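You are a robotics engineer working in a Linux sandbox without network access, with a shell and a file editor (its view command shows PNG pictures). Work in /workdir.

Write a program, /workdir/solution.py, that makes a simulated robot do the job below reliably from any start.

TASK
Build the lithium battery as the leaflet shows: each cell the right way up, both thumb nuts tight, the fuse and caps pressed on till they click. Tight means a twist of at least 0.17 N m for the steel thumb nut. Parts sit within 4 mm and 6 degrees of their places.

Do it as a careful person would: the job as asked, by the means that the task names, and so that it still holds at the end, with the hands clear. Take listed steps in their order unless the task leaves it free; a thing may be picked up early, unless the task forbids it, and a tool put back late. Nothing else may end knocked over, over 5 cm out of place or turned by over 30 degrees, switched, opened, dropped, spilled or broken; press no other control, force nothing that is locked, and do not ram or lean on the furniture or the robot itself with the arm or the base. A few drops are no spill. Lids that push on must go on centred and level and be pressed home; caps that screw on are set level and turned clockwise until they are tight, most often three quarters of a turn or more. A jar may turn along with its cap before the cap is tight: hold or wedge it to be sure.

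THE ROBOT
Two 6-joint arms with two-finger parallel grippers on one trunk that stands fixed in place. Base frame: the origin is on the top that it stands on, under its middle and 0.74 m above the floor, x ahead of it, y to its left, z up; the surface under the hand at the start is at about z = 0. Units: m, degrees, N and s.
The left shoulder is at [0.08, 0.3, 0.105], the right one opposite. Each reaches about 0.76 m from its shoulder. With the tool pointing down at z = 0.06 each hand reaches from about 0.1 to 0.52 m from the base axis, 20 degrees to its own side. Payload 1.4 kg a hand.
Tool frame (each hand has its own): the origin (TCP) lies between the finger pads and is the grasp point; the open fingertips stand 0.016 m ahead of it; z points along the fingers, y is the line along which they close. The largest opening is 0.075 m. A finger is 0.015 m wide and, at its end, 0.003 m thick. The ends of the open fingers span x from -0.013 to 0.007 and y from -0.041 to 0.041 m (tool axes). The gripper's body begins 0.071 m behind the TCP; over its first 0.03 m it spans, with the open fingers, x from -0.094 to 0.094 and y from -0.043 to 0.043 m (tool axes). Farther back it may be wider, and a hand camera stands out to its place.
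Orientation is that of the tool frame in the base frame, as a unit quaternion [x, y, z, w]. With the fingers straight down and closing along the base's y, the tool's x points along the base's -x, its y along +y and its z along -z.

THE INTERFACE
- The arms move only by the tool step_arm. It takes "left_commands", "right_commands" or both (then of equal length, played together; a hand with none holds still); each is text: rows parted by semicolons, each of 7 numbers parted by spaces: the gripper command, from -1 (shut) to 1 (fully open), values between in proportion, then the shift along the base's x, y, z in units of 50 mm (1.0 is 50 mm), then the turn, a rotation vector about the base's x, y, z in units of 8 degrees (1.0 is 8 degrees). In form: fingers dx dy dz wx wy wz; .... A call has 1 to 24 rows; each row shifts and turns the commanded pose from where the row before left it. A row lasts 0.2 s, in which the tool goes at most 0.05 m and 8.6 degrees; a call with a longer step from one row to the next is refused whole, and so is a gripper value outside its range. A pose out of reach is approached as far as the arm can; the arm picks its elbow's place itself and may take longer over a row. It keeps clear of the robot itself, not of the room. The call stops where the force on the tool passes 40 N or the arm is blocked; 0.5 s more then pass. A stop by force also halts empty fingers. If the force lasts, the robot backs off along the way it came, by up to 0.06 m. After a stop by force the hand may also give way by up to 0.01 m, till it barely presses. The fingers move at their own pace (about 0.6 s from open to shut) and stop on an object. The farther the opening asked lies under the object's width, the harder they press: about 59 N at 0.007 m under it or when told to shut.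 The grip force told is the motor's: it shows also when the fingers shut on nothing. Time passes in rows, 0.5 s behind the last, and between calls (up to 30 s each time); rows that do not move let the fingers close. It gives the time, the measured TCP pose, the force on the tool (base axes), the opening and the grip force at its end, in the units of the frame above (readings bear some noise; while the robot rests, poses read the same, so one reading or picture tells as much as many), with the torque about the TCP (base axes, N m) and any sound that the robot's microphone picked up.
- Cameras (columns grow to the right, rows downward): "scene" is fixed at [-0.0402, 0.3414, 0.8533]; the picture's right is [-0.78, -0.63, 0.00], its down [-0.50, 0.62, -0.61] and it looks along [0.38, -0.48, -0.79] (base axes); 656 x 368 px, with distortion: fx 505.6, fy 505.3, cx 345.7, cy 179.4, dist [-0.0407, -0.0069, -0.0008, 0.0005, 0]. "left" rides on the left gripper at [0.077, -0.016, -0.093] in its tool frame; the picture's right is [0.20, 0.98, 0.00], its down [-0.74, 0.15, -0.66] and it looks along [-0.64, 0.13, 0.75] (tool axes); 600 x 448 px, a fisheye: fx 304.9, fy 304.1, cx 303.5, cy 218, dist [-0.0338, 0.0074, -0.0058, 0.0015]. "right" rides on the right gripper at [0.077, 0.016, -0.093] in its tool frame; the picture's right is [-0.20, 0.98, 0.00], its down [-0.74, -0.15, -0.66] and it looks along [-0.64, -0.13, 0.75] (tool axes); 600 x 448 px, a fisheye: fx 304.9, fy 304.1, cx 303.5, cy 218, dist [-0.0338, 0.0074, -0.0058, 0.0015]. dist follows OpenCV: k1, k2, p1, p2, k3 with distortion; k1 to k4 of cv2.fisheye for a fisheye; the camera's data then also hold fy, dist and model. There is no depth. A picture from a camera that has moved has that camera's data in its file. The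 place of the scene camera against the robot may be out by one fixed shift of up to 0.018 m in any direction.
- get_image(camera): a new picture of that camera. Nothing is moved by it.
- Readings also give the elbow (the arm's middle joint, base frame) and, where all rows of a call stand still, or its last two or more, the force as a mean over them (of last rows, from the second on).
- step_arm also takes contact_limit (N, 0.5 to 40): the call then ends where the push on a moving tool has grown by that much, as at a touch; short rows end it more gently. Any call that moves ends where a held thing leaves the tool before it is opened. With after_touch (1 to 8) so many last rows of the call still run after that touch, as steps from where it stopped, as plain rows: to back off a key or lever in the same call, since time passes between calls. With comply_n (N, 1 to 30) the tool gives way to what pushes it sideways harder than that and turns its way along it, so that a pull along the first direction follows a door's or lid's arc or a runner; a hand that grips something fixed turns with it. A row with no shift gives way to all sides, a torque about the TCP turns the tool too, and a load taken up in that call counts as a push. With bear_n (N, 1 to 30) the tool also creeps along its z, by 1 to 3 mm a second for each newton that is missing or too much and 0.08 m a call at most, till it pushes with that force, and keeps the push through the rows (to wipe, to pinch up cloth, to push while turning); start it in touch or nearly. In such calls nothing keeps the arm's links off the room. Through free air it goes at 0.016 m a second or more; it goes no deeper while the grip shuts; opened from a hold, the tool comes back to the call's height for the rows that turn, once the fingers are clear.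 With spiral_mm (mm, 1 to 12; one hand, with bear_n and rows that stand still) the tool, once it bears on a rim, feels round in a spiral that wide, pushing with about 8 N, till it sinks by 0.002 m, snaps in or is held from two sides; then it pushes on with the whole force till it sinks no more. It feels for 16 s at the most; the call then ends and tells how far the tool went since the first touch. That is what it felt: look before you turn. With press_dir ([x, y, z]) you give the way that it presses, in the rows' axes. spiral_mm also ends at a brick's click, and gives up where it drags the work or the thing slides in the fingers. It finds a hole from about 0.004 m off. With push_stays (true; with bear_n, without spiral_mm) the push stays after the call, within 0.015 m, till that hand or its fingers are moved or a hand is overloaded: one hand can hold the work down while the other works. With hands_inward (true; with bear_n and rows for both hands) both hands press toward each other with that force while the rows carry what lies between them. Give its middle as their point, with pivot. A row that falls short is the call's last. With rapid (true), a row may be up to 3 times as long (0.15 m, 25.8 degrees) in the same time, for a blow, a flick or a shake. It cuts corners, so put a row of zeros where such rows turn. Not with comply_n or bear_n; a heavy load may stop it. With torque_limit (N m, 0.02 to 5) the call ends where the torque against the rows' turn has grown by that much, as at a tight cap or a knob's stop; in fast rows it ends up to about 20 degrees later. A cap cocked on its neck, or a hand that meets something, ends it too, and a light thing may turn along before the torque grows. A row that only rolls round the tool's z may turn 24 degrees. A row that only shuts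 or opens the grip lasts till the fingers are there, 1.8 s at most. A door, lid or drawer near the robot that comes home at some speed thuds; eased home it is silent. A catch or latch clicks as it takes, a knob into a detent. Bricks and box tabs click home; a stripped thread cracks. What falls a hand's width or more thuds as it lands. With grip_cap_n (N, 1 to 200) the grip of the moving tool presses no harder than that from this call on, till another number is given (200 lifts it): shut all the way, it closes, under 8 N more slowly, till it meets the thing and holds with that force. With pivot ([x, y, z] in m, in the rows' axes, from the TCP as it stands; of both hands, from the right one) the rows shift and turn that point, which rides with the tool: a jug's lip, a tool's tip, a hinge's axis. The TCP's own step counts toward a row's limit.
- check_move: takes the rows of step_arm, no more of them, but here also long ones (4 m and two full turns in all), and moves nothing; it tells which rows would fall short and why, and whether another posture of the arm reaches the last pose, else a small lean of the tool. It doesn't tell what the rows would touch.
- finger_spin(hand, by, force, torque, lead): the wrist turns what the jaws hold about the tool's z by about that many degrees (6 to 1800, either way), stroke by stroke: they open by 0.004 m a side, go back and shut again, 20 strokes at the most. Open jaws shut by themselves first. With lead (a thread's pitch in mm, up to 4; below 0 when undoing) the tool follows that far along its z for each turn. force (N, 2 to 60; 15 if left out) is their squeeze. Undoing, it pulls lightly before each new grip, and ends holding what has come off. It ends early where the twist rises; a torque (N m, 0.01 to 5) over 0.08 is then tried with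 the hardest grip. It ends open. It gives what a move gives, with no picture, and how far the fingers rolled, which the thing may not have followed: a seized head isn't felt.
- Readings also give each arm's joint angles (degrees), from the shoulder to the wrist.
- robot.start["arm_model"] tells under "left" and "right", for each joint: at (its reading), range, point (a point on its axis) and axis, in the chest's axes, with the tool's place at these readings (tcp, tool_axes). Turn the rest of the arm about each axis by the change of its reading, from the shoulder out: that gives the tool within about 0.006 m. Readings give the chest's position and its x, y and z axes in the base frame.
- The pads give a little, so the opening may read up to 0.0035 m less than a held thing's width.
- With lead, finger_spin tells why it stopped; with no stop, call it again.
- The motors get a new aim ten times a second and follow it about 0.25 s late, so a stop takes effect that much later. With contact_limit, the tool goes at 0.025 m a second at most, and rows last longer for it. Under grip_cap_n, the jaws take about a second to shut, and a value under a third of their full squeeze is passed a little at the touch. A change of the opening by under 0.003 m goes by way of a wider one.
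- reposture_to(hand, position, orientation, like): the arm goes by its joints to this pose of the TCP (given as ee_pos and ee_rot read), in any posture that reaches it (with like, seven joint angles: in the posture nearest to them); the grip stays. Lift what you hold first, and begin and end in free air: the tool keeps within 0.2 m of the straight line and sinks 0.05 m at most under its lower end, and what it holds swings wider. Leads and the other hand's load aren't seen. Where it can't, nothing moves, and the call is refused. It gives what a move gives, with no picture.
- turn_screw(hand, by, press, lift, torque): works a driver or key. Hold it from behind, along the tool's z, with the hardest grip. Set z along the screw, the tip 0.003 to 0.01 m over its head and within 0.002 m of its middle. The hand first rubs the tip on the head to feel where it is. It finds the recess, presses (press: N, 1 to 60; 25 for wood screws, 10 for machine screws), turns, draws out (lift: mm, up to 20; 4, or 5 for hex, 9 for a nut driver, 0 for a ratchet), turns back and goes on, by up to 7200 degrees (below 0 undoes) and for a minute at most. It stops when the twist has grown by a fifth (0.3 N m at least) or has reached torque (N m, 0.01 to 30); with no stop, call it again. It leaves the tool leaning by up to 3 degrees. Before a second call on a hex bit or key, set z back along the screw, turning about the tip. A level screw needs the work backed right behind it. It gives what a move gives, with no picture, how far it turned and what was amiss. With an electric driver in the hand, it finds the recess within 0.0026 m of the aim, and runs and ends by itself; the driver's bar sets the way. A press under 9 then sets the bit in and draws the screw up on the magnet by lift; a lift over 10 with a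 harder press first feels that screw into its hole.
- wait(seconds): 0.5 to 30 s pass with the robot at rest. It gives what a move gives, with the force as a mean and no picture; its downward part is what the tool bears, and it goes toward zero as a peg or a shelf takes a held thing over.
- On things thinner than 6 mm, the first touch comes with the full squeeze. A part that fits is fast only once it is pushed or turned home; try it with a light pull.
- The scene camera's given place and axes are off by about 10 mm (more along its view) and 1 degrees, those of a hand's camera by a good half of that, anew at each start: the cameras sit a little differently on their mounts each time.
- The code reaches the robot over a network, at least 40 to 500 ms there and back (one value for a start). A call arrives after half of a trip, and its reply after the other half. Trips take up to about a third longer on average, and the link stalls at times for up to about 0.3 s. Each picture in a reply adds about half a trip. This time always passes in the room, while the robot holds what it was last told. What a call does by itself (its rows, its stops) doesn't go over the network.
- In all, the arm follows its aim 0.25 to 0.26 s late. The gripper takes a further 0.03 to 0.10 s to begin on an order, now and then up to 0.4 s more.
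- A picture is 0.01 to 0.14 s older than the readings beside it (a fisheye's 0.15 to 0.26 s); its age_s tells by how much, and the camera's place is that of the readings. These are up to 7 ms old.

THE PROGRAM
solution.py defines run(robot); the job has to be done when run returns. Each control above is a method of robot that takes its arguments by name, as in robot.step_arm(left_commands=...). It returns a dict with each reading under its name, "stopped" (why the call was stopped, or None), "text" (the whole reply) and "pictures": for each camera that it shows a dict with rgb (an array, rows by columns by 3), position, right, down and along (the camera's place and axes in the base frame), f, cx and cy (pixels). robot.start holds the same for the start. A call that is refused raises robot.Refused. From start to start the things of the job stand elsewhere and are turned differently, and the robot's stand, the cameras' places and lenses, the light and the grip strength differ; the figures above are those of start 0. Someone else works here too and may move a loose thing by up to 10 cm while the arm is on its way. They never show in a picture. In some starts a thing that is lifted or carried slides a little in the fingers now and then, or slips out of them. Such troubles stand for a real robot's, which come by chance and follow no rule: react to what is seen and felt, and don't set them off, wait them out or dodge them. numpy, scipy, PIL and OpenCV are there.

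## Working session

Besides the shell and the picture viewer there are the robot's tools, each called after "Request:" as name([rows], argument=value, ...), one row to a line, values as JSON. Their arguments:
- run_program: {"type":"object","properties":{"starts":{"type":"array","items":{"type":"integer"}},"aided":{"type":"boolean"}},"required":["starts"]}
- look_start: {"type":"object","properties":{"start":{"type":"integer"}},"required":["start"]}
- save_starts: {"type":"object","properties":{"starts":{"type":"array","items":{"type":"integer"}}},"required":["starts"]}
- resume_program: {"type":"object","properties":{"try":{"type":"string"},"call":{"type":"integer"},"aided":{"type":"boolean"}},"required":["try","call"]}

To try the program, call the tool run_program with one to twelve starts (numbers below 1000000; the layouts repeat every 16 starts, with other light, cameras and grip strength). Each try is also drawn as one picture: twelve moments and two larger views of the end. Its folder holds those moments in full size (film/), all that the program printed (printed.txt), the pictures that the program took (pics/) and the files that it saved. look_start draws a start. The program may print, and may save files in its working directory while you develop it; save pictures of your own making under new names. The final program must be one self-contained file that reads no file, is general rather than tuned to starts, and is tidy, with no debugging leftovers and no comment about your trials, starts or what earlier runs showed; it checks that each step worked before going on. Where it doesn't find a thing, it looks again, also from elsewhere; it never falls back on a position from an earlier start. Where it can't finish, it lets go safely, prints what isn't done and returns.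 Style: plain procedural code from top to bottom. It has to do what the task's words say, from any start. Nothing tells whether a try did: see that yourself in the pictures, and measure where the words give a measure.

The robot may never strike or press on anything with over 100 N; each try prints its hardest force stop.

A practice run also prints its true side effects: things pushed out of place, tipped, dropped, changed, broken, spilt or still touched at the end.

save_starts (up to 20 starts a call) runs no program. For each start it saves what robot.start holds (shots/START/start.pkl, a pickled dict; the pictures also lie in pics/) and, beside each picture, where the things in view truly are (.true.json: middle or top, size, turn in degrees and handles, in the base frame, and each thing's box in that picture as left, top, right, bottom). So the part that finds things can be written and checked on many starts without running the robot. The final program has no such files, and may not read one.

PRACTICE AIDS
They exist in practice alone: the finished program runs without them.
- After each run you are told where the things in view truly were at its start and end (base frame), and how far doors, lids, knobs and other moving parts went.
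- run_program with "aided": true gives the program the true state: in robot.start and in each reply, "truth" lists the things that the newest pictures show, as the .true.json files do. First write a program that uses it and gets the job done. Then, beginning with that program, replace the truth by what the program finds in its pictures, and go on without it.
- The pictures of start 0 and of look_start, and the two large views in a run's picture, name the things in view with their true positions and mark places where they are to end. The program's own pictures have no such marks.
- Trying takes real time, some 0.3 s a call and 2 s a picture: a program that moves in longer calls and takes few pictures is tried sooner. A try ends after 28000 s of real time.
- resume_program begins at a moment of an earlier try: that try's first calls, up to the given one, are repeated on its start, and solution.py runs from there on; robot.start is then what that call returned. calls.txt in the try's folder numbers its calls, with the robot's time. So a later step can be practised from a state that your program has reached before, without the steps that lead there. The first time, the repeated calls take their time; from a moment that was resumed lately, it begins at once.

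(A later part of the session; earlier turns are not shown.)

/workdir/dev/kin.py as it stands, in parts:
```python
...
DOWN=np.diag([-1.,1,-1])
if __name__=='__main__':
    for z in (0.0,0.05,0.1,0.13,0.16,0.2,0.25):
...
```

```bash
cd /workdir; cat runs/005*/printed.txt | sed 's/None//; s/{} dt//' | cut -c1-170
```

```text
move 5 [ 2.1 -0.4  1.7] [0.5 0.5 0.1]  [18.8, 7.0, 0.0, 95.7, 77.5, 89.3, 18.7]
step (0, 0, 0) (0, 0, 0) 1 0  1.0 0.74 [-1.2 -0.2 -0.9] [-0.   0.2  0. ]  [18.9, 6.9, 0.0, 96.1, 77.5, 89.3, 18.8] [1.3, 1.1, 0.8] [-0.05, 0.0, 0.03]
step (0, 0, 0) (0, 0, 0) 1 0  1.0 0.67 [0. 0. 0.] [0. 0. 0.]  [18.9, 6.9, 0.0, 96.1, 77.5, 89.3, 18.8] [1.1, 0.3, 1.0] [0.01, -0.06, 0.02]
step (0, 0, 0) (0, 0, 0) 1 0  1.1 0.62 [-0.1  0.   0. ] [0. 0. 0.]  [18.9, 6.9, 0.0, 96.1, 77.5, 89.3, 18.8] [1.0, 0.1, 0.6] [0.03, 0.05, 0.02]
t: 7.5
left_ee_pos: [0.396, 0.2948, 0.1147]
left_ee_rot: [-0.001, 1.0, -0.005, -0.01]
left_contact_force: [0.6, -0.7, -0.1]
left_mean force: [-0.05, 0.21, -0.01]
left_wrist_torque: [0.01, 0.01, 0.02]
left_gripper_width: 0.0753
left_grip_force: 0.0
left_joint angles: [0.5, 25.3, 0.0, 76.1, 79.8, 89.5, 0.6]
left_elbow: [0.1929, 0.2955, 0.3437]
right_ee_pos: [0.3007, -0.2006, 0.1308]
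right_ee_rot: [-0.001, 1.0, 0.004, -0.006]
right_contact_force: [0.8, 1.5, 0.2]
right_mean force: [0.98, 0.05, 0.57]
right_wrist_torque: [-0.01, -0.01, 0.0]
right_gripper_width: 0.0749
right_grip_force: 0.0
right_joint angles: [18.9, 6.9, 0.0, 96.1, 77.5, 89.3, 18.8]
right_elbow: [0.1079, -0.2837, 0.3655]
chest position: [-0.0, -0.0001, 0.1052]
chest axes: [[1.0, 0.0, 0.0], [0.0, 1.0, 0.0], [0.0, 0.0, 1.0]]
step [1, 0, 0] (0, 0, 0) 1 0  3.8 1.39 [ 0.1  0.4 -0.1] [-0.   0.  -0.1]  [19.0, 6.9, 0.0, 96.1, 77.5, 89.3, 19.0] [0.3, -0.9, -0.6] [-0.02, 0.01, 0.06]
step [1, 0, 0] (0, 0, 0) 1 0  1.1 0.8 [ 0.  -0.2  0. ] [0. 0. 0.]  [18.9, 6.9, 0.0, 96.1, 77.5, 89.3, 18.9] [0.6, -0.1, 0.0] [0.0, 0.03, 0.02]
step [1, 0, 0] (0, 0, 0) 1 0  1.0 0.78 [ 0.2 -0.3  0.1] [-0.   0.  -0.1]  [18.9, 6.9, 0.0, 96.1, 77.5, 89.3, 18.9] [0.1, 0.7, -0.2] [-0.01, 0.01, 0.01]
step [1, 0, 0] (0, 0, 0) 1 0  1.0 0.9 [0.1 0.2 0. ] [0. 0. 0.]  [18.9, 6.9, 0.0, 96.0, 77.5, 89.3, 19.0] [-2.1, -0.2, -0.9] [0.0, 0.0, -0.02]
step [1, 0, 0] (0, 0, 0) 1 0  1.0 0.78 [0.2 0.6 0.2] [ 0.  -0.1  0.1]  [18.9, 7.0, 0.0, 95.9, 77.5, 89.3, 19.0] [0.0, -0.6, -1.7] [0.01, 0.04, 0.0]
step [1, 0, 0] (0, 0, 0) 1 0  1.0 1.41 [ 1.3 -0.1  0.2] [-0.   0.  -0.1]  [18.9, 7.2, 0.0, 95.7, 77.5, 89.3, 19.0] [-1.1, -0.4, -0.3] [-0.01, 0.0, 0.01]
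step [-1, 0, 0] (0, 0, 0) 1 0  1.1 0.79 [0.1 0.2 0. ] [-0.  -0.1 -0. ]  [18.9, 7.1, 0.0, 95.7, 77.5, 89.3, 19.0] [-0.8, 1.0, 1.0] [0.04, 0.04, -0.03]
step [-1, 0, 0] (0, 0, 0) 1 0  1.0 0.77 [-0.1  0.1 -0.1] [0. 0. 0.]  [18.9, 7.1, 0.0, 95.7, 77.5, 89.3, 19.0] [0.2, 0.4, -0.2] [0.01, 0.02, 0.01]
step [-1, 0, 0] (0, 0, 0) 1 0  1.0 0.65 [ 0.  -0.2  0. ] [0. 0. 0.]  [18.9, 7.1, 0.0, 95.7, 77.5, 89.3, 19.0] [1.3, 0.3, 1.5] [0.02, 0.03, 0.02]
step [-1, 0, 0] (0, 0, 0) 1 0  1.0 0.73 [-0.3  0.3 -0.1] [0.  0.1 0.1]  [19.0, 7.1, 0.0, 95.8, 77.5, 89.3, 19.0] [1.3, 0.7, 0.5] [0.03, 0.03, 0.0]
step [-1, 0, 0] (0, 0, 0) 1 0  1.0 1.47 [-1.3 -0.3 -1.6] [-0.1  0.3  0. ]  [19.0, 7.1, 0.0, 96.2, 77.4, 89.3, 19.0] [2.4, 1.0, 0.7] [0.0, 0.07, 0.02]
step [-1, 0, 0] (0, 0, 0) 1 0  1.0 0.79 [-0.1 -0.1 -0.1] [0. 0. 0.]  [19.0, 7.1, 0.0, 96.2, 77.4, 89.3, 19.0] [0.2, 0.5, 0.8] [0.01, 0.03, 0.03]
step [0, 1, 0] (0, 0, 0) 1 0  1.0 0.72 [0. 0. 0.] [0. 0. 0.]  [19.0, 7.1, 0.0, 96.2, 77.4, 89.3, 19.0] [1.0, 0.9, -0.1] [0.0, 0.01, -0.02]
step [0, 1, 0] (0, 0, 0) 1 0  1.0 0.81 [-0.7  1.1  0.2] [-0.  -0.1 -0. ]  [19.2, 7.0, 0.0, 96.2, 77.4, 89.3, 19.2] [0.4, -0.2, -0.1] [-0.01, -0.01, -0.04]
step [0, 1, 0] (0, 0, 0) 1 0  1.1 0.83 [-0.4  1.   0.2] [0. 0. 0.]  [19.4, 7.0, 0.0, 96.2, 77.4, 89.3, 19.4] [0.5, 0.7, 0.3] [0.05, 0.03, 0.04]
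step [0, 1, 0] (0, 0, 0) 1 0  1.0 1.37 [-0.2  1.4 -0.2] [0. 0. 0.]  [19.7, 7.0, 0.0, 96.2, 77.3, 89.3, 19.7] [-0.4, -0.3, 0.0] [0.02, -0.01, 0.02]
step [0, 1, 0] (0, 0, 0) 1 0  1.0 0.76 [0.1 0.  0. ] [0. 0. 0.]  [19.7, 7.0, 0.0, 96.2, 77.3, 89.3, 19.7] [0.4, -0.1, 0.6] [0.0, -0.01, 0.01]
step [0, 1, 0] (0, 0, 0) 1 0  1.0 0.86 [-0.5  1.6  0. ] [0. 0. 0.]  [20.0, 7.0, 0.0, 96.2, 77.3, 89.3, 20.0] [0.4, -0.4, -0.6] [0.0, 0.02, 0.03]
step [0, -1, 0] (0, 0, 0) 1 0  1.0 0.8 [ 0.1 -0.1  0.1] [0. 0. 0.]  [20.0, 7.0, 0.0, 96.2, 77.3, 89.3, 20.0] [0.1, -1.1, 0.0] [0.03, -0.01, 0.03]
step [0, -1, 0] (0, 0, 0) 1 0  1.0 0.75 [ 0.4 -0.4 -0.2] [ 0.1 -0.1 -0.1]  [19.9, 7.0, 0.0, 96.3, 77.2, 89.3, 19.9] [0.6, 0.2, -0.6] [0.05, 0.02, 0.01]
step [0, -1, 0] (0, 0, 0) 1 0  1.1 1.44 [-0.2  0.1  0.1] [-0.1  0.   0. ]  [19.9, 7.0, 0.0, 96.3, 77.2, 89.3, 20.0] [0.7, 0.2, 0.3] [0.01, 0.01, 0.0]
step [0, -1, 0] (0, 0, 0) 1 0  1.0 0.93 [ 0.2 -0.7  0.1] [-0.   0.  -0.1]  [19.8, 7.0, 0.0, 96.3, 77.2, 89.3, 19.9] [0.6, 0.1, 0.4] [-0.01, 0.02, -0.01]
step [0, -1, 0] (0, 0, 0) 1 0  1.0 0.78 [-0.2 -0.7 -0.7] [ 0.1  0.1 -0. ]  [19.6, 7.0, 0.0, 96.5, 77.2, 89.3, 19.9] [-0.5, 0.6, 0.3] [0.05, 0.01, -0.05]
step [0, -1, 0] (0, 0, 0) 1 0  1.0 0.82 [ 0.2 -0.6  0. ] [0. 0. 0.]  [19.5, 7.0, 0.0, 96.5, 77.2, 89.4, 19.8] [-0.3, -0.2, 0.4] [-0.01, 0.02, 0.0]
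step [0, 0, 1] (0, 0, 0) 1 0  1.0 0.77 [ 0.2 -0.9 -0.1] [-0.   0.  -0.1]  [19.3, 7.0, 0.0, 96.5, 77.2, 89.4, 19.7] [-0.1, 0.7, -0.2] [0.03, 0.01, -0.01]
step [0, 0, 1] (0, 0, 0) 1 0  1.1 1.46 [0.  0.  0.1] [0. 0. 0.]  [19.4, 6.9, 0.0, 96.5, 77.2, 89.4, 19.7] [1.7, 0.4, -0.2] [0.03, 0.01, 0.0]
step [0, 0, 1] (0, 0, 0) 1 0  1.0 0.82 [-0.3 -0.1  0.1] [0.  0.1 0. ]  [19.3, 6.9, 0.0, 96.5, 77.3, 89.4, 19.7] [0.1, 0.3, -0.1] [-0.01, 0.0, 0.02]
step [0, 0, 1] (0, 0, 0) 1 0  1.0 0.78 [0.1 0.  0.1] [-0.  -0.1 -0. ]  [19.3, 6.9, 0.0, 96.5, 77.3, 89.4, 19.7] [0.1, 1.2, -1.0] [0.02, -0.02, 0.0]
step [0, 0, 1] (0, 0, 0) 1 0  1.0 0.76 [-0.6  0.   0.6] [-0.1  0.1 -0.1]  [19.4, 6.9, 0.0, 96.3, 77.5, 89.4, 19.7] [-0.6, 0.4, -0.6] [0.03, 0.01, -0.02]
step [0, 0, 1] (0, 0, 0) 1 0  1.1 0.86 [-0.8 -0.4  1.1] [0.  0.1 0. ]  [19.3, 6.8, 0.0, 96.2, 77.8, 89.4, 19.7] [0.1, 0.3, -1.5] [-0.03, -0.02, -0.03]
step [0, 0, -1] (0, 0, 0) 1 0  0.9 1.39 [0.2 0.2 0. ] [0. 0. 0.]  [19.3, 6.8, 0.0, 96.2, 77.8, 89.4, 19.7] [0.8, 0.0, -0.3] [0.03, 0.03, 0.01]
step [0, 0, -1] (0, 0, 0) 1 0  1.0 0.79 [0. 0. 0.] [0. 0. 0.]  [19.3, 6.8, 0.0, 96.2, 77.8, 89.4, 19.7] [0.6, 0.1, -0.4] [0.03, 0.0, 0.0]
step [0, 0, -1] (0, 0, 0) 1 0  1.1 0.79 [0.2 0.  0. ] [-0.  -0.1 -0. ]  [19.3, 6.8, 0.0, 96.2, 77.7, 89.4, 19.7] [0.2, 0.5, -0.6] [0.02, 0.01, -0.01]
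step [0, 0, -1] (0, 0, 0) 1 0  1.0 0.72 [ 0.4 -0.4  0. ] [ 0.  -0.   0.1]  [19.3, 6.8, 0.0, 96.2, 77.7, 89.4, 19.6] [0.9, 0.8, 0.6] [0.01, 0.02, -0.01]
step [0, 0, -1] (0, 0, 0) 1 0  1.0 0.79 [0. 0. 0.] [0. 0. 0.]  [19.3, 6.8, 0.0, 96.2, 77.7, 89.4, 19.6] [0.0, 0.6, 0.8] [-0.01, 0.05, 0.0]
step [0, 0, -1] (0, 0, 0) 1 0  1.0 1.45 [ 0.5  0.2 -0.2] [-0.  -0.1 -0. ]  [19.3, 6.8, 0.0, 96.2, 77.5, 89.4, 19.6] [1.7, 0.7, 1.2] [0.0, 0.0, 0.01]
step [5, 0, 0] (0, 0, 0) 1 0  1.0 0.96 [ 0.2 -0.8  0.2] [0. 0. 0.]  [19.1, 6.9, 0.0, 96.2, 77.6, 89.4, 19.4] [-1.7, 0.8, -0.9] [0.0, 0.02, 0.0]
step [5, 0, 0] (0, 0, 0) 1 0  1.0 0.91 [6.1 0.9 0.1] [ 0.1 -0.2 -0. ]  [18.9, 8.0, 0.0, 94.8, 77.6, 89.4, 19.2] [-0.9, -0.3, 0.4] [0.01, 0.04, -0.03]
step [-5, 0, 0] (0, 0, 0) 1 0  1.0 0.85 [-0.2  0.2 -0.8] [-0.  -0.1 -0. ]  [18.9, 7.9, 0.0, 95.0, 77.4, 89.4, 19.3] [0.7, 0.2, 0.1] [0.03, 0.02, -0.01]
step [-5, 0, 0] (0, 0, 0) 1 0  1.0 0.88 [-5.7 -1.  -0.8] [0.  0.5 0.1]  [19.1, 7.0, 0.0, 96.4, 77.4, 89.4, 19.3] [1.7, 1.0, -0.5] [0.02, -0.01, -0.01]
step [0, 5, 0] (0, 0, 0) 1 0  1.1 1.45 [-1.5  3.6  0.1] [-0.1 -0.   0.2]  [19.9, 7.0, 0.0, 96.4, 77.4, 89.4, 19.9] [-0.1, 0.6, -0.1] [0.0, 0.01, 0.04]
step [0, 5, 0] (0, 0, 0) 1 0  1.0 0.81 [-1.7  4.9 -0.1] [0. 0. 0.]  [20.9, 7.0, 0.0, 96.3, 77.4, 89.3, 20.9] [-1.4, -0.5, -1.4] [-0.02, 0.03, 0.05]
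step [0, -5, 0] (0, 0, 0) 1 0  1.0 0.76 [ 0.6 -1.7  0. ] [ 0.1  0.  -0.1]  [20.5, 7.0, 0.0, 96.4, 77.4, 89.4, 20.6] [0.2, 1.1, 0.5] [0.02, 0.03, -0.05]
step [0, -5, 0] (0, 0, 0) 1 0  1.0 0.77 [ 2.1 -5.2 -0.2] [-0.  -0.1 -0.2]  [19.4, 6.9, 0.0, 96.5, 77.2, 89.4, 19.8] [1.0, 0.6, 0.6] [-0.01, 0.01, 0.0]
step [0, 0, 5] (0, 0, 0) 1 0  1.1 0.81 [-1.4 -0.5  0.5] [-0.1  0.3 -0.1]  [19.4, 6.9, 0.0, 96.5, 77.6, 89.4, 19.8] [0.0, 0.4, -1.0] [0.03, -0.01, 0.01]
step [0, 0, 5] (0, 0, 0) 1 0  1.0 1.44 [0.9 0.  4.9] [ 0.  -0.2  0.1]  [19.4, 6.8, 0.0, 95.4, 78.5, 89.4, 19.7] [-0.3, 0.4, 0.2] [0.02, 0.0, -0.03]
step [0, 0, -5] (0, 0, 0) 1 0  1.1 0.79 [ 0.3  0.2 -0.4] [-0.  -0.1 -0. ]  [19.4, 6.8, 0.0, 95.4, 78.3, 89.4, 19.7] [0.6, -0.1, 0.0] [0.02, 0.0, 0.0]
step [0, 0, -5] (0, 0, 0) 1 0  1.1 0.88 [ 0.3 -0.1 -4.3] [-0.  -0.1 -0.1]  [19.4, 6.8, 0.0, 96.4, 77.3, 89.4, 19.7] [1.6, -0.2, 0.8] [0.02, 0.03, -0.02]
step (0, 0, 0) [1, 0, 0] 1 0  1.0 0.77 [ 0.9 -0.9 -0.5] [ 0.3 -0.2  0.5]  [19.1, 6.7, 0.0, 96.7, 76.9, 89.2, 19.1] [2.0, 0.8, 0.2] [-0.01, 0.03, -0.03]
step (0, 0, 0) [1, 0, 0] 1 0  1.0 0.79 [-0.7 -1.5  0.2] [ 0.6  0.  -0.3]  [18.5, 6.3, 0.0, 97.1, 76.7, 88.6, 18.8] [1.3, 0.1, 1.2] [0.0, 0.01, -0.03]
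step (0, 0, 0) [1, 0, 0] 1 0  1.1 1.47 [ 0.  -0.4 -0.1] [ 1.  -0.1 -0.2]  [17.9, 5.9, 0.0, 97.5, 76.3, 87.7, 18.3] [1.5, 1.5, 1.1] [0.01, 0.0, -0.03]
step (0, 0, 0) [-1, 0, 0] 1 0  1.0 0.86 [-0.5  0.5  0.4] [-0.2 -0.   0.3]  [18.1, 5.8, 0.0, 97.5, 76.3, 87.9, 18.3] [1.2, -0.3, 0.5] [-0.03, 0.01, 0.0]
step (0, 0, 0) [-1, 0, 0] 1 0  1.1 0.91 [-0.5  0.4 -0.2] [-0.8 -0.   0.1]  [18.7, 5.9, 0.0, 97.5, 76.5, 88.6, 18.8] [-1.5, -1.0, -0.9] [0.04, -0.03, 0.0]
step (0, 0, 0) [-1, 0, 0] 1 0  1.0 0.74 [ 0.3 -0.2  0.3] [-0.5 -0.3  0.2]  [19.0, 5.9, 0.0, 97.3, 76.6, 89.3, 18.9] [-2.2, 0.2, -0.5] [0.04, -0.04, 0.01]
step (0, 0, 0) [0, 1, 0] 1 0  1.1 0.8 [0.3 0.6 0.4] [-0.5  0.6  0.1]  [19.2, 6.6, 0.0, 96.5, 77.3, 89.4, 19.0] [-0.8, -0.4, -0.9] [0.0, -0.03, 0.0]
step (0, 0, 0) [0, 1, 0] 1 0  1.0 1.43 [ 0.5 -0.8 -0.7] [-0.3  1.1 -0.2]  [19.0, 7.7, 0.0, 95.7, 78.2, 89.4, 19.0] [-1.5, -0.5, -1.5] [0.0, -0.04, 0.02]
step (0, 0, 0) [0, 1, 0] 1 0  1.2 0.93 [-0.4 -0.2 -0.2] [-0.2  0.9  0. ]  [19.0, 8.4, 0.0, 95.1, 79.0, 89.4, 18.9] [-2.5, -0.6, -0.9] [-0.01, -0.07, -0.02]
step (0, 0, 0) [0, -1, 0] 1 0  1.0 0.77 [0.6 1.1 0. ] [ 0.  -0.2  0.1]  [19.1, 8.5, 0.0, 94.9, 79.0, 89.4, 19.0] [1.6, 0.1, 0.8] [-0.02, 0.03, 0.0]
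step (0, 0, 0) [0, -1, 0] 1 0  1.1 0.79 [0.4 0.3 0.2] [ 0.2 -0.6  0.1]  [19.2, 8.0, 0.0, 95.3, 78.4, 89.5, 19.0] [1.3, 0.7, 1.4] [-0.02, -0.03, 0.0]
step (0, 0, 0) [0, -1, 0] 1 0  1.0 0.81 [-0.4 -0.8  0.6] [ 0.2 -1.1 -0. ]  [19.2, 6.9, 0.0, 96.3, 77.4, 89.6, 19.0] [1.1, 0.5, -0.2] [0.02, 0.04, 0.03]
step (0, 0, 0) [0, 0, 1] 1 0  0.9 1.42 [ 0.2  0.  -0.7] [-0.1 -0.1  0.1]  [19.2, 6.9, 0.0, 96.4, 77.3, 89.7, 18.8] [2.0, 0.3, 0.6] [-0.03, 0.06, 0.0]
step (0, 0, 0) [0, 0, 1] 1 0  1.1 0.84 [-0.1  0.3 -0.3] [ 0.1 -0.   0.8]  [19.4, 6.9, 0.0, 96.5, 77.1, 89.6, 18.2] [0.8, -0.1, 1.3] [0.0, -0.01, -0.04]
step (0, 0, 0) [0, 0, 1] 1 0  1.0 0.87 [-0.3  0.2  0. ] [ 0.  -0.   0.9]  [19.6, 6.9, 0.0, 96.5, 77.2, 89.6, 17.5] [0.1, 0.1, -0.3] [0.03, -0.01, -0.01]
step (0, 0, 0) [0, 0, -1] 1 0  1.0 0.85 [0. 0. 0.] [-0.   0.  -0.1]  [19.6, 6.9, 0.0, 96.5, 77.2, 89.6, 17.6] [0.2, -0.2, 0.4] [0.04, 0.0, 0.01]
step (0, 0, 0) [0, 0, -1] 1 0  1.0 0.9 [ 0.3 -0.2  0. ] [-0.   0.  -0.8]  [19.4, 6.8, 0.0, 96.5, 77.1, 89.6, 18.2] [1.7, 0.6, 0.5] [0.03, 0.03, 0.0]
step (0, 0, 0) [0, 0, -1] 1 0  1.0 1.51 [-0.3  0.9  0.2] [-0.   0.  -0.7]  [19.5, 6.8, 0.0, 96.5, 77.1, 89.6, 18.9] [1.4, 0.5, 0.7] [0.03, -0.01, 0.03]
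step (0, 0, -20) (0, 0, 0) 2 0  1.3 1.11 [  0.3   0.8 -18.6] [ 0.1 -0.3  0.1]  [19.6, 6.8, 0.0, 100.6, 72.7, 89.6, 19.0] [1.5, 0.6, 0.7] [-0.01, 0.05, 0.02]
step (0, 0, 0) (0, 0, 0) 1 4  1.7 1.34 [ 0.  -0.3 -0.1] [-0.   0.  -0.1]  [19.5, 6.8, 0.0, 100.7, 72.7, 89.6, 19.0] [0.7, 0.5, 0.8] [0.0, 0.01, -0.01]
step (0, 0, 20) (0, 0, 0) 2 4  2.1 1.54 [-0.3 -0.7 15.9] [-0.1  0.3 -0.2]  [19.4, 6.8, 0.0, 97.2, 76.5, 89.6, 19.1] [0.5, -1.0, -0.2] [0.02, 0.01, 0.0]
{'stopped': , 'text': 'right hand would fall short: row 1 (row 1: joint 4 at its end (1 is at the shoulder); short by 0.071 m and 0.0 degrees; no clear posture reaches th
```

```bash
cd /workdir; cat > dev/base.py <<'EOF'
import numpy as np, pickle, time, cv2
from scipy.spatial.transform import Rotation as Rot
np.set_printoptions(suppress=True,linewidth=200,precision=4)
DOWN=np.diag([-1.,1,-1])
SIDE={'left':1,'right':-1}
L1,L2,L3,L4,CRANK,BEND=0.264,0.2522,0.074,0.1663,0.044,np.radians(13.76)
QLO=np.radians([-148,-88,2,-88,-88,-118]);QHI=np.radians([148,118,175,88,88,118])
def rx(a): c,s=np.cos(a),np.sin(a); return np.array([[1,0,0],[0,c,-s],[0,s,c]])
def ry(a): c,s=np.cos(a),np.sin(a); return np.array([[c,0,s],[0,1,0],[-s,0,c]])
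def rz(a): c,s=np.cos(a),np.sin(a); return np.array([[c,-s,0],[s,c,0],[0,0,1]])
def T(R=np.eye(3),p=(0,0,0)):
    M=np.eye(4);M[:3,:3]=R;M[:3,3]=p;return M
inv=np.linalg.inv
rad=np.radians
def fk(h,q):
    R=rz(q[0]);p=np.array([0.06,0.3*SIDE[h],0.105])+R[:,0]*0.02
    p=p+L1*(R@ry(q[1]))[:,2]+L2*(R@ry(q[1]+q[2]-BEND))[:,2]
    R=R@ry(q[1]+q[2]+q[3]);p=p+L3*R[:,2]
    R=R@rx(q[4])@rz(q[5])
    return T(R,p+R@[CRANK,0,L4])
def ik(h,M):
    R=M[:3,:3];w=M[:3,3]-R@[CRANK,0,L4]-[0.06,0.3*SIDE[h],0.105]
    q0=np.arctan2(w[1],w[0]);A=rz(-q0)@R
    q4=-np.arcsin(A[1,2]);pitch=np.arctan2(A[0,2],A[2,2])%(2*np.pi);q5=np.arctan2(A[1,0],A[1,1])
    r=np.hypot(w[0],w[1])-0.02-L3*np.sin(pitch);z=w[2]-L3*np.cos(pitch)
    c=(r*r+z*z-L1**2-L2**2)/(2*L1*L2)
    if abs(c)>1: return None
    e=np.arccos(c);q1=np.arctan2(r,z)-np.arctan2(L2*np.sin(e),L1+L2*c)
    return np.array([q0,q1,e+BEND,pitch-q1-e-BEND,q4,q5])
def margin(h,M):
    q=ik(h,M)
    return -1 if q is None else np.degrees(min((q-QLO).min(),(QHI-q).min(),q[2]-BEND-0.1))
def readq(r,h):
    a=np.array(r[h+'_joint angles'])[[0,1,3,4,5,6]]-[0,0,0,0,90,0]
    return rad(a*([-1,1,1,1,-1,-1] if h=='left' else 1))
def pose(r,h): return T(Rot.from_quat(r[h+'_ee_rot']).as_matrix(),r[h+'_ee_pos'])
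def tool(p,yaw,tilt=0,roll=0): return T(rz(rad(yaw))@ry(rad(-tilt))@rx(rad(roll))@DOWN,p)
def camT(c): return T(np.array([c['right'],c['down'],c['along']]).T,c['position'])
def proj(c,P):
    "camera-frame points to pixels"
    P=np.asarray(P,float);k=c['dist']
    if c['model']=='fisheye':
        r=np.hypot(P[...,0],P[...,1])+1e-12;t=np.arctan2(r,P[...,2]);t2=t*t
        s=t*(1+t2*(k[0]+t2*(k[1]+t2*(k[2]+t2*k[3]))))/r
        x,y=P[...,0]*s,P[...,1]*s
    else:
        a,b=P[...,0]/P[...,2],P[...,1]/P[...,2];r2=a*a+b*b;s=1+r2*(k[0]+r2*(k[1]+r2*k[4]))
        x=a*s+2*k[2]*a*b+k[3]*(r2+2*a*a);y=b*s+k[2]*(r2+2*b*b)+2*k[3]*a*b
    return np.stack([c['f']*x+c['cx'],c['fy']*y+c['cy']],-1)
def rays(c,uv):
    uv=np.asarray(uv,float).reshape(-1,1,2);K=np.array([[c['f'],0,c['cx']],[0,c['fy'],c['cy']],[0,0,1]])
    d=np.array(c['dist'],float)
    n=(cv2.fisheye.undistortPoints(uv,K,d) if c['model']=='fisheye' else cv2.undistortPoints(uv,K,d)).reshape(-1,2)
    n=np.c_[n,np.ones(len(n))];return n/np.linalg.norm(n,axis=1)[:,None]
def ap(M,P): return np.asarray(P,float)@M[:3,:3].T+M[:3,3]
def onplane(c,uv,z,M=None):
    M=camT(c) if M is None else M
    d=rays(c,uv)@M[:3,:3].T;return M[:3,3]+d*((z-M[2,3])/d[:,2])[:,None]
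def rv(R): return Rot.from_matrix(R).as_rotvec()
def rm(w): return Rot.from_rotvec(w).as_matrix()
class Arm:
    def __init__(s,robot):
        s.robot=robot;s.r=robot.start;s.cmd={h:pose(s.r,h) for h in SIDE};s.g={h:1 for h in SIDE};s.log=[]
    def move(s,h,*Ms,g=None,v=0.04,still=0,**k):
        if g is not None: s.g[h]=g
        rows=[]
        for M in Ms:
            dp=M[:3,3]-s.cmd[h][:3,3];w=np.degrees(rv(M[:3,:3]@s.cmd[h][:3,:3].T))
            n=int(max(1,np.ceil(np.linalg.norm(dp)/v),np.ceil(np.linalg.norm(w)/8)))
            rows+=[' '.join(f'{x:.5f}' for x in [s.g[h],*(dp/n/0.05),*(w/n/8)])]*n
            s.cmd[h]=M
        rows+=[f'{s.g[h]:.4f} 0 0 0 0 0 0']*still
        for i in range(0,len(rows),24):
            s.r=s.robot.step_arm(**{h+'_commands':';'.join(rows[i:i+24])},**k)
            if s.r['stopped']: print('STOP',s.r['stopped']); s.cmd[h]=pose(s.r,h); break
        return s.r
    def err(s,h):
        M=pose(s.r,h);return np.round((M[:3,3]-s.cmd[h][:3,3])*1000,1),np.round(np.degrees(rv(M[:3,:3]@s.cmd[h][:3,:3].T)),1)
    def pic(s,c,tag=''):
        r=s.robot.get_image(camera=c);p=r['pictures'][c]
        s.log.append(dict(cam=c,pic=p,r={k:v for k,v in s.r.items() if k not in('pictures',)},truth=r.get('truth'),tag=tag,cmd=dict(s.cmd)))
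        return p
    def save(s): pickle.dump(s.log,open('log.pkl','wb'))
EOF
cat > /tmp/t.py <<'EOF'
import sys; sys.path.insert(0,'/workdir/dev')
from base import *
L=pickle.load(open('/workdir/runs/004_start4/log.pkl','rb'))
for r in L:
    if 'right_ee_pos' in r:
      for h in ('right',):
        q=readq(r,h);M=pose(r,h);F=fk(h,q)
        print(h,(F[:3,3]-M[:3,3])*1000,np.degrees(rv(F[:3,:3]@M[:3,:3].T)),np.degrees(ik(h,M)-q).round(2))
h='left';r=L[0];q=readq(r,h);M=pose(r,h);F=fk(h,q);print(h,(F[:3,3]-M[:3,3])*1000,np.degrees(rv(F[:3,:3]@M[:3,:3].T)),np.degrees(ik(h,M)-q).round(2))
for s in range(16):
    d=pickle.load(open(f'/workdir/shots/{s}/start.pkl','rb'))
    c=d['pictures']['right'];X=inv(pose(d,'right'))@camT(c)
    print(s,c['f'],c['cx'],c['cy'],c['dist'],X[:3,3],np.degrees(rv(X[:3,:3])).round(2),d['right_ee_pos'],d['chest position'])
c=pickle.load(open(f'/workdir/shots/4/start.pkl','rb'))['pictures']['scene']
print(onplane(c,[[318,247],[342,264],[353,240]],0.015),onplane(c,[[320,282],[265,263]],0.017))
EOF
python3 /tmp/t.py
```

```text
right [0.2053 0.0254 0.2122] [-0.0495 -0.0636 -0.1667] [-0.04 -0.03  0.07 -0.02 -0.15 -0.17]
right [ 0.1192 -0.0992 -0.381 ] [ 0.0336 -0.0047  0.0144] [ 0.03  0.12 -0.31  0.21  0.05  0.03]
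right [-0.143   0.2366 -0.245 ] [ 0.0336 -0.0047  0.0144] [-0.02  0.15 -0.33  0.19  0.02 -0.02]
right [-0.0344 -0.0267 -0.4855] [-0.0728  0.0299 -0.0564] [-0.03 -0.02 -0.07  0.04 -0.09 -0.05]
right [-0.1622  0.5481  0.5268] [-0.0177 -0.0418  0.1019] [-0.08  0.03  0.07 -0.06 -0.02  0.03]
right [ 0.0363 -0.1991  0.2889] [ 0.0239 -0.0144 -0.071 ] [ 0.03 -0.08  0.22 -0.13 -0.   -0.05]
right [ 0.2096 -0.4366 -0.2279] [-0.0526  0.0481 -0.1027] [ 0.04 -0.19  0.31 -0.19 -0.05 -0.04]
right [-0.1392  0.3465 -0.2696] [ 0.0031  0.0454 -0.0212] [-0.04 -0.05  0.04 -0.04 -0.   -0.07]
right [ 0.407  -0.1881  0.534 ] [ 0.0354 -0.0187 -0.0855] [ 0.05 -0.13  0.34 -0.19  0.01 -0.04]
right [-0.0211  0.0778  0.3467] [-0.0083 -0.0245  0.0266] [-0.01 -0.44  0.97 -0.51 -0.01  0.02]Traceback (most recent call last):
  File "/tmp/t.py", line 8, in <module>
    print(h,(F[:3,3]-M[:3,3])*1000,np.degrees(rv(F[:3,:3]@M[:3,:3].T)),np.degrees(ik(h,M)-q).round(2))
                                                                                  ~~~~~~~^~
TypeError: unsupported operand type(s) for -: 'NoneType' and 'float'
```

```bash
cd /workdir; sed -i 's/np.degrees(ik(h,M)-q).round(2))$/)/; s/,)$/)/' /tmp/t.py; python3 /tmp/t.py | tail -22
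```

```text
right [ 0.0695  0.0558 -0.175 ] [ 0.0349 -0.0202 -0.0148]
left [-0.0048 -0.0483 -0.0993] [ 0.0374 -0.0001 -0.128 ]
0 304.9 303.5 218.0 [-0.0338  0.0074 -0.0058  0.0015] [ 0.0773  0.016  -0.0935] [-29.61 -36.09  96.87] [0.3947, -0.2953, 0.1216] [-0.0, -0.0001, 0.1052]
1 304.9 303.5 218.0 [-0.0338  0.0074 -0.0058  0.0015] [ 0.0775  0.0158 -0.0935] [-29.31 -36.13  96.75] [0.3963, -0.2953, 0.119] [0.0001, 0.0, 0.105]
2 304.9 303.5 218.0 [-0.0338  0.0074 -0.0058  0.0015] [ 0.0769  0.0161 -0.0934] [-29.49 -36.12  96.76] [0.3971, -0.2946, 0.1192] [-0.0, -0.0, 0.105]
3 304.9 303.5 218.0 [-0.0338  0.0074 -0.0058  0.0015] [ 0.0775  0.0162 -0.0935] [-29.58 -36.22  96.69] [0.3974, -0.2943, 0.119] [0.0, -0.0, 0.105]
4 304.9 303.5 218.0 [-0.0338  0.0074 -0.0058  0.0015] [ 0.0769  0.0161 -0.0934] [-29.39 -36.28  96.85] [0.3964, -0.2959, 0.1189] [0.0001, -0.0001, 0.105]
5 304.9 303.5 218.0 [-0.0338  0.0074 -0.0058  0.0015] [ 0.0778  0.0158 -0.0934] [-29.45 -36.15  96.81] [0.3986, -0.2953, 0.1192] [0.0, -0.0, 0.1049]
6 304.9 303.5 218.0 [-0.0338  0.0074 -0.0058  0.0015] [ 0.077   0.0162 -0.0934] [-29.54 -36.17  96.87] [0.3982, -0.2964, 0.1193] [-0.0001, -0.0, 0.105]
7 304.9 303.5 218.0 [-0.0338  0.0074 -0.0058  0.0015] [ 0.0774  0.0155 -0.0936] [-29.59 -36.22  96.73] [0.3958, -0.2958, 0.1256] [-0.0, 0.0001, 0.105]
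8 304.9 303.5 218.0 [-0.0338  0.0074 -0.0058  0.0015] [ 0.0779  0.0162 -0.0936] [-29.4  -36.32  96.72] [0.3973, -0.2956, 0.1192] [0.0001, -0.0002, 0.1052]
9 304.9 303.5 218.0 [-0.0338  0.0074 -0.0058  0.0015] [ 0.078   0.016  -0.0934] [-29.6  -36.4   96.75] [0.3963, -0.296, 0.1208] [0.0, 0.0001, 0.1049]
10 304.9 303.5 218.0 [-0.0338  0.0074 -0.0058  0.0015] [ 0.0775  0.0163 -0.0934] [-29.5  -36.12  96.85] [0.3963, -0.2952, 0.12] [0.0001, 0.0, 0.1054]
11 304.9 303.5 218.0 [-0.0338  0.0074 -0.0058  0.0015] [ 0.0778  0.0161 -0.0936] [-29.47 -36.19  96.85] [0.3961, -0.2947, 0.1202] [0.0, -0.0001, 0.105]
12 304.9 303.5 218.0 [-0.0338  0.0074 -0.0058  0.0015] [ 0.0777  0.016  -0.0933] [-29.56 -36.28  96.78] [0.3975, -0.2962, 0.1193] [-0.0, 0.0001, 0.1049]
13 304.9 303.5 218.0 [-0.0338  0.0074 -0.0058  0.0015] [ 0.0772  0.0162 -0.0935] [-29.66 -36.16  96.81] [0.3934, -0.2953, 0.1229] [-0.0001, -0.0, 0.1051]
14 304.9 303.5 218.0 [-0.0338  0.0074 -0.0058  0.0015] [ 0.0777  0.0166 -0.0937] [-29.39 -36.3   96.74] [0.3961, -0.2951, 0.1199] [-0.0002, -0.0001, 0.105]
15 304.9 303.5 218.0 [-0.0338  0.0074 -0.0058  0.0015] [ 0.0777  0.0156 -0.0932] [-29.46 -36.27  96.73] [0.3973, -0.2957, 0.1191] [-0.0002, 0.0, 0.105]
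[[ 0.2722 -0.0604  0.015 ]
 [ 0.2245 -0.0968  0.015 ]
 [ 0.2694 -0.1315  0.015 ]] [[ 0.1992 -0.0484  0.017 ]
 [ 0.2635  0.0448  0.017 ]]
```

```bash
cd /workdir; cat > dev/e1.py <<'EOF'
def run(robot):
    a=Arm(robot)
    def go(h,M,tag,g=None):
        if margin(h,M)<1: print('skip',tag); return
        a.move(h,M,g=g,still=2); print(tag,a.err(h)); a.pic(h,tag)
    h='right'
    for g in (1,0.5,0,-0.5,-0.8,-1):
        go(h,tool([0.33,-0.3,0.13],0),f'fing{g}',g)
    a.move(h,a.cmd[h],g=1)
    go(h,tool([0.45,-0.31,0.08],-10),'cover')
    go(h,tool([0.49,-0.31,0.07],-10,15),'cover')
    go(h,tool([0.46,-0.27,0.07],70),'cover')
    go(h,tool([0.46,-0.33,0.06],-80),'cover')
    go(h,tool([0.49,-0.18,0.09],0,20),'term')
    go(h,tool([0.49,-0.166,0.06],0,15),'term')
    go(h,tool([0.49,-0.166,0.06],80,0),'term')
    go(h,tool([0.46,-0.2,0.03],60,30),'term')
    a.move(h,tool([0.44,-0.25,0.1],20,20))
    go(h,tool([0.27,-0.27,0.13],20),'frame')
    go(h,tool([0.26,-0.28,0.08],-60),'frame')
    go(h,tool([0.25,-0.25,0.06],20),'frame')
    go(h,tool([0.27,-0.125,0.05],0),'blackcap')
    go(h,tool([0.265,-0.06,0.06],0),'fuse')
    go(h,tool([0.24,-0.07,0.05],40,30),'fuse')
    go(h,tool([0.22,-0.097,0.045],0),'redcap')
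    go(h,tool([0.19,-0.048,0.045],20),'nut')
    a.move(h,tool([0.22,-0.1,0.15],20,10))
    for p,yaw,tilt in [([0.3,-0.06,0.15],0,0),([0.36,-0.06,0.15],0,15),([0.40,-0.06,0.16],-13,25),([0.36,-0.04,0.15],60,10),([0.36,-0.03,0.15],100,0),([0.36,-0.1,0.15],-50,0),([0.36,-0.15,0.15],-60,10),([0.3,-0.15,0.2],30,20),([0.34,-0.06,0.22],20,25),([0.36,-0.051,0.15],0,15),([0.37,-0.051,0.07],-13,0),([0.36,-0.051,0.15],0,15)]:
        go(h,tool(p,yaw,tilt),'holder')
    a.move(h,tool([0.3,-0.3,0.15],0,0))
    h='left'
    for g in (1,0,-1):
        go(h,tool([0.33,0.3,0.14],0),f'fing{g}',g)
    a.move(h,a.cmd[h],g=1)
    go(h,tool([0.3,0.18,0.15],0),'cells')
    go(h,tool([0.245,0.105,0.11],-30),'cells')
    go(h,tool([0.45,0.22,0.12],0,20),'links')
    go(h,tool([0.49,0.145,0.11],-10,20),'links')
    go(h,tool([0.49,0.141,0.06],-90,0),'links')
    go(h,tool([0.51,0.22,0.07],0,15),'links')
    a.move(h,tool([0.45,0.22,0.15],0,20))
    for p,yaw,tilt in [([0.36,0.0,0.16],-30,20),([0.33,0.0,0.15],-70,10),([0.3,0.05,0.2],-50,20)]:
        go(h,tool(p,yaw,tilt),'holder')
    go(h,tool([0.3,0.05,0.2],-90,50),'grip')
    for yaw,g in ((0,0),(90,0),(45,1)):
        a.move('right',tool([0.28,-0.08,0.15],yaw),g=g,still=3); a.pic('left','grip'); a.pic('right','grip')
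    a.save()
EOF
cat dev/base.py dev/e1.py > solution.py
```

```text
(no output)
```

Request:
run_program(starts=[4], aided=true)

```text
start 4: the program ran to its end; ended at 136 s after 107 calls; force stops 0; side effects: none; picture: runs/006_start4/film.png
truly, at the start (base frame, m): black cell holder middle [0.36, -0.051, 0.057], turned -103.0 degrees; lithium cell middle [0.244, 0.105, 0.035], turned -90.0 degrees; lithium cell middle [0.341, 0.147, 0.035], turned -92.0 degrees; lithium cell middle [0.224, 0.175, 0.035], turned -92.0 degrees; lithium cell middle [0.396, 0.167, 0.035], turned -106.0 degrees; lithium cell middle [0.344, 0.237, 0.035], turned -69.0 degrees; lithium cell middle [0.408, 0.11, 0.035], turned -93.0 degrees; lithium cell middle [0.287, 0.211, 0.035], turned -73.0 degrees; lithium cell middle [0.312, 0.094, 0.035], turned -86.0 degrees; orange cell frame middle [0.234, -0.278, 0.005], turned 23.0 degrees; wide copper link middle [0.482, 0.141, 0.009], turned -2.0 degrees; red terminal link middle [0.521, 0.219, 0.019], turned -121.0 degrees; black terminal link middle [0.489, -0.166, 0.019], turned 91.0 degrees; grey battery cover middle [0.462, -0.307, 0.016], turned -102.0 degrees; steel thumb nut middle [0.19, -0.048, 0.009], turned -63.0 degrees; steel thumb nut middle [0.256, 0.045, 0.009], turned -75.0 degrees
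truly, at the end (base frame, m): black cell holder middle [0.348, -0.009, 0.057], turned -115.0 degrees; lithium cell middle [0.244, 0.105, 0.035], turned -90.0 degrees; lithium cell middle [0.341, 0.147, 0.035], turned -92.0 degrees; lithium cell middle [0.224, 0.175, 0.035], turned -92.0 degrees; lithium cell middle [0.396, 0.167, 0.035], turned -106.0 degrees; lithium cell middle [0.344, 0.237, 0.035], turned -69.0 degrees; lithium cell middle [0.408, 0.11, 0.035], turned -93.0 degrees; lithium cell middle [0.287, 0.211, 0.035], turned -73.0 degrees; lithium cell middle [0.312, 0.094, 0.035], turned -86.0 degrees; orange cell frame middle [0.165, -0.272, 0.005], turned 21.0 degrees; wide copper link middle [0.482, 0.141, 0.009], turned -2.0 degrees; red terminal link middle [0.521, 0.219, 0.019], turned -121.0 degrees; black terminal link middle [0.489, -0.166, 0.019], turned 91.0 degrees; grey battery cover middle [0.461, -0.31, 0.016], turned -102.0 degrees; steel thumb nut middle [0.19, -0.048, 0.009], turned -63.0 degrees; steel thumb nut middle [0.256, 0.045, 0.009], turned -75.0 degrees
))
fing-1 (array([-0.8,  2.7, -2.6]), array([ 0.2,  0.5, -0.1]))
cover (array([-2.2,  2.6,  2.1]), array([ 0.1, -0.5,  0.6]))
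cover (array([-0.5, -0.1, -5.1]), array([0.1, 0.8, 0.1]))
cover (array([2.9, 0. , 3.2]), array([ 0.4, -0.8, -0.7]))
cover (array([-0.6, -0.2, -3.8]), array([0.2, 0.9, 0.6]))
term (array([-2.9, -1.2, -7.2]), array([-0.1,  1.4, -0.4]))
term (array([ 0.7, -4.3,  2.7]), array([-0.3, -0.5, -0. ]))
term (array([-0.4, -2.2,  3. ]), array([ 0.4, -0.3, -0.4]))
term (array([ 2.8, -0.1, -1.9]), array([-0.7,  0. ,  0.8]))
frame (array([ 3.3, -0.8,  0.4]), array([ 0.4, -0.2,  0.3]))
frame (array([-0.6, -1.6, -0.3]), array([0.2, 0.4, 0.8]))
frame (array([ 1.1, -1.7,  2.4]), array([ 0.2, -0.3, -0.5]))
blackcap (array([-1.4, -4.8,  1.2]), array([-0.1,  0.2,  0.5]))
fuse (array([-3.1, -8.6,  0.9]), array([-0.8,  0.5, -0.1]))
fuse (array([ 0.6, -2.1, -0.1]), array([-0.2,  0.4, -0.6]))
redcap (array([-3.4, -1. ,  0.4]), array([ 0.5, -0.3,  1.4]))
nut (array([-2.1, -3.3, -0.2]), array([ 0.3,  0.1, -0.7]))
holder (array([-1.7, -2.8,  0.9]), array([-0.2, -0.7,  0.8]))
holder (array([-4.1, -0.7, -1.1]), array([-0.3,  0.6, -0. ]))
holder (array([-5.1, -2.5,  1.9]), array([-0.1,  0.3,  0.7]))
holder (array([-0.1, -3.9,  2.4]), array([ 0.2, -0.7, -0.4]))
skip holder
holder (array([ 1.2, -0.8, -3.8]), array([-0.6, -0.1,  1. ]))
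holder (array([-0.1,  0.3, -2.1]), array([-0.1,  0.8,  0.8]))
holder (array([ 1.9, -2.8, -0.4]), array([-0.2,  0.3, -0.6]))
holder (array([-0.1, -3.7,  2. ]), array([ 0.2, -0.2,  0.5]))
holder (array([-2.1, -3.2,  2.9]), array([-0.1, -0.3,  0.8]))
holder (array([-1.1, -4.7,  4.2]), array([-0.4, -0.3,  0.8]))
holder (array([ 2.4, -3.3, -7.7]), array([-0.4,  1. , -0.3]))
fing1 (array([ 3.2, -1. , -0.8]), array([-0.2, -0.2,  0.1]))
fing0 (array([ 3.2, -0.9, -0.9]), array([-0.2, -0.2,  0.1]))
fing-1 (array([ 3.1, -0.8, -0.9]), array([-0.2, -0.2,  0.2]))
cells (array([-0.4, -0.7, -1.5]), array([-0.5, -0.1, -0.2]))
cells (array([-1. , -1.8,  4. ]), array([-0.7, -0.3,  0.5]))
links (array([-2.3,  0.5, -0.4]), array([-0.1,  0.3, -0.6]))
links (array([0.7, 1.8, 2. ]), array([-0.5, -0.8,  0.6]))
links (array([0.7, 0.5, 4.9]), array([-0.6, -0.3,  0.8]))
links (array([-0.8, -2.1, -5.5]), array([ 0. ,  1.1, -0.9]))
holder (array([1.3, 0. , 4.1]), array([-0.5, -0.3, -0.2]))
holder (array([0.5, 0.4, 4.4]), array([-0.3, -0.5,  0.6]))
holder (array([-0.4, -2.9,  0. ]), array([ 0.3,  0.5, -0.6]))
grip (array([ 0.3, -1.2, -0.9]), array([0.9, 0.7, 0.4]))
```

```bash
cd /workdir; cat > dev/sheet.py <<'EOF'
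import sys,pickle,cv2,numpy as np
def sheet(ims,cols,out,scale=1,labels=None):
    ims=[cv2.resize(np.ascontiguousarray(i),None,fx=scale,fy=scale,interpolation=cv2.INTER_AREA if scale<1 else cv2.INTER_CUBIC) for i in ims]
    H=max(i.shape[0] for i in ims);W=max(i.shape[1] for i in ims)
    rows=(len(ims)+cols-1)//cols;S=np.zeros((rows*H,cols*W,3),np.uint8)
    for k,i in enumerate(ims):
        if i.ndim==2: i=np.dstack([i]*3)
        i=i.copy()
        if labels: cv2.putText(i,str(labels[k]),(3,16),0,0.55,(255,255,0),2)
        S[k//cols*H:k//cols*H+i.shape[0],k%cols*W:k%cols*W+i.shape[1]]=i
    cv2.imwrite(out,S[...,::-1])
if __name__=='__main__':
    L=pickle.load(open(sys.argv[1]+'/log.pkl','rb'));idx=eval(sys.argv[2]);cols=int(sys.argv[3]);sc=float(sys.argv[4])
    idx=[i for i in idx if i<len(L)]
    sheet([L[i]['pic']['rgb'][::-1,::-1] if L[i]['cam']!='scene' else L[i]['pic']['rgb'] for i in idx],cols,'/workdir/v/a.png',sc,[f"{i} {L[i]['tag']}" for i in idx])
EOF
python3 dev/sheet.py runs/006_start4 "range(54)" 7 0.42
```

```text
(no output)
```

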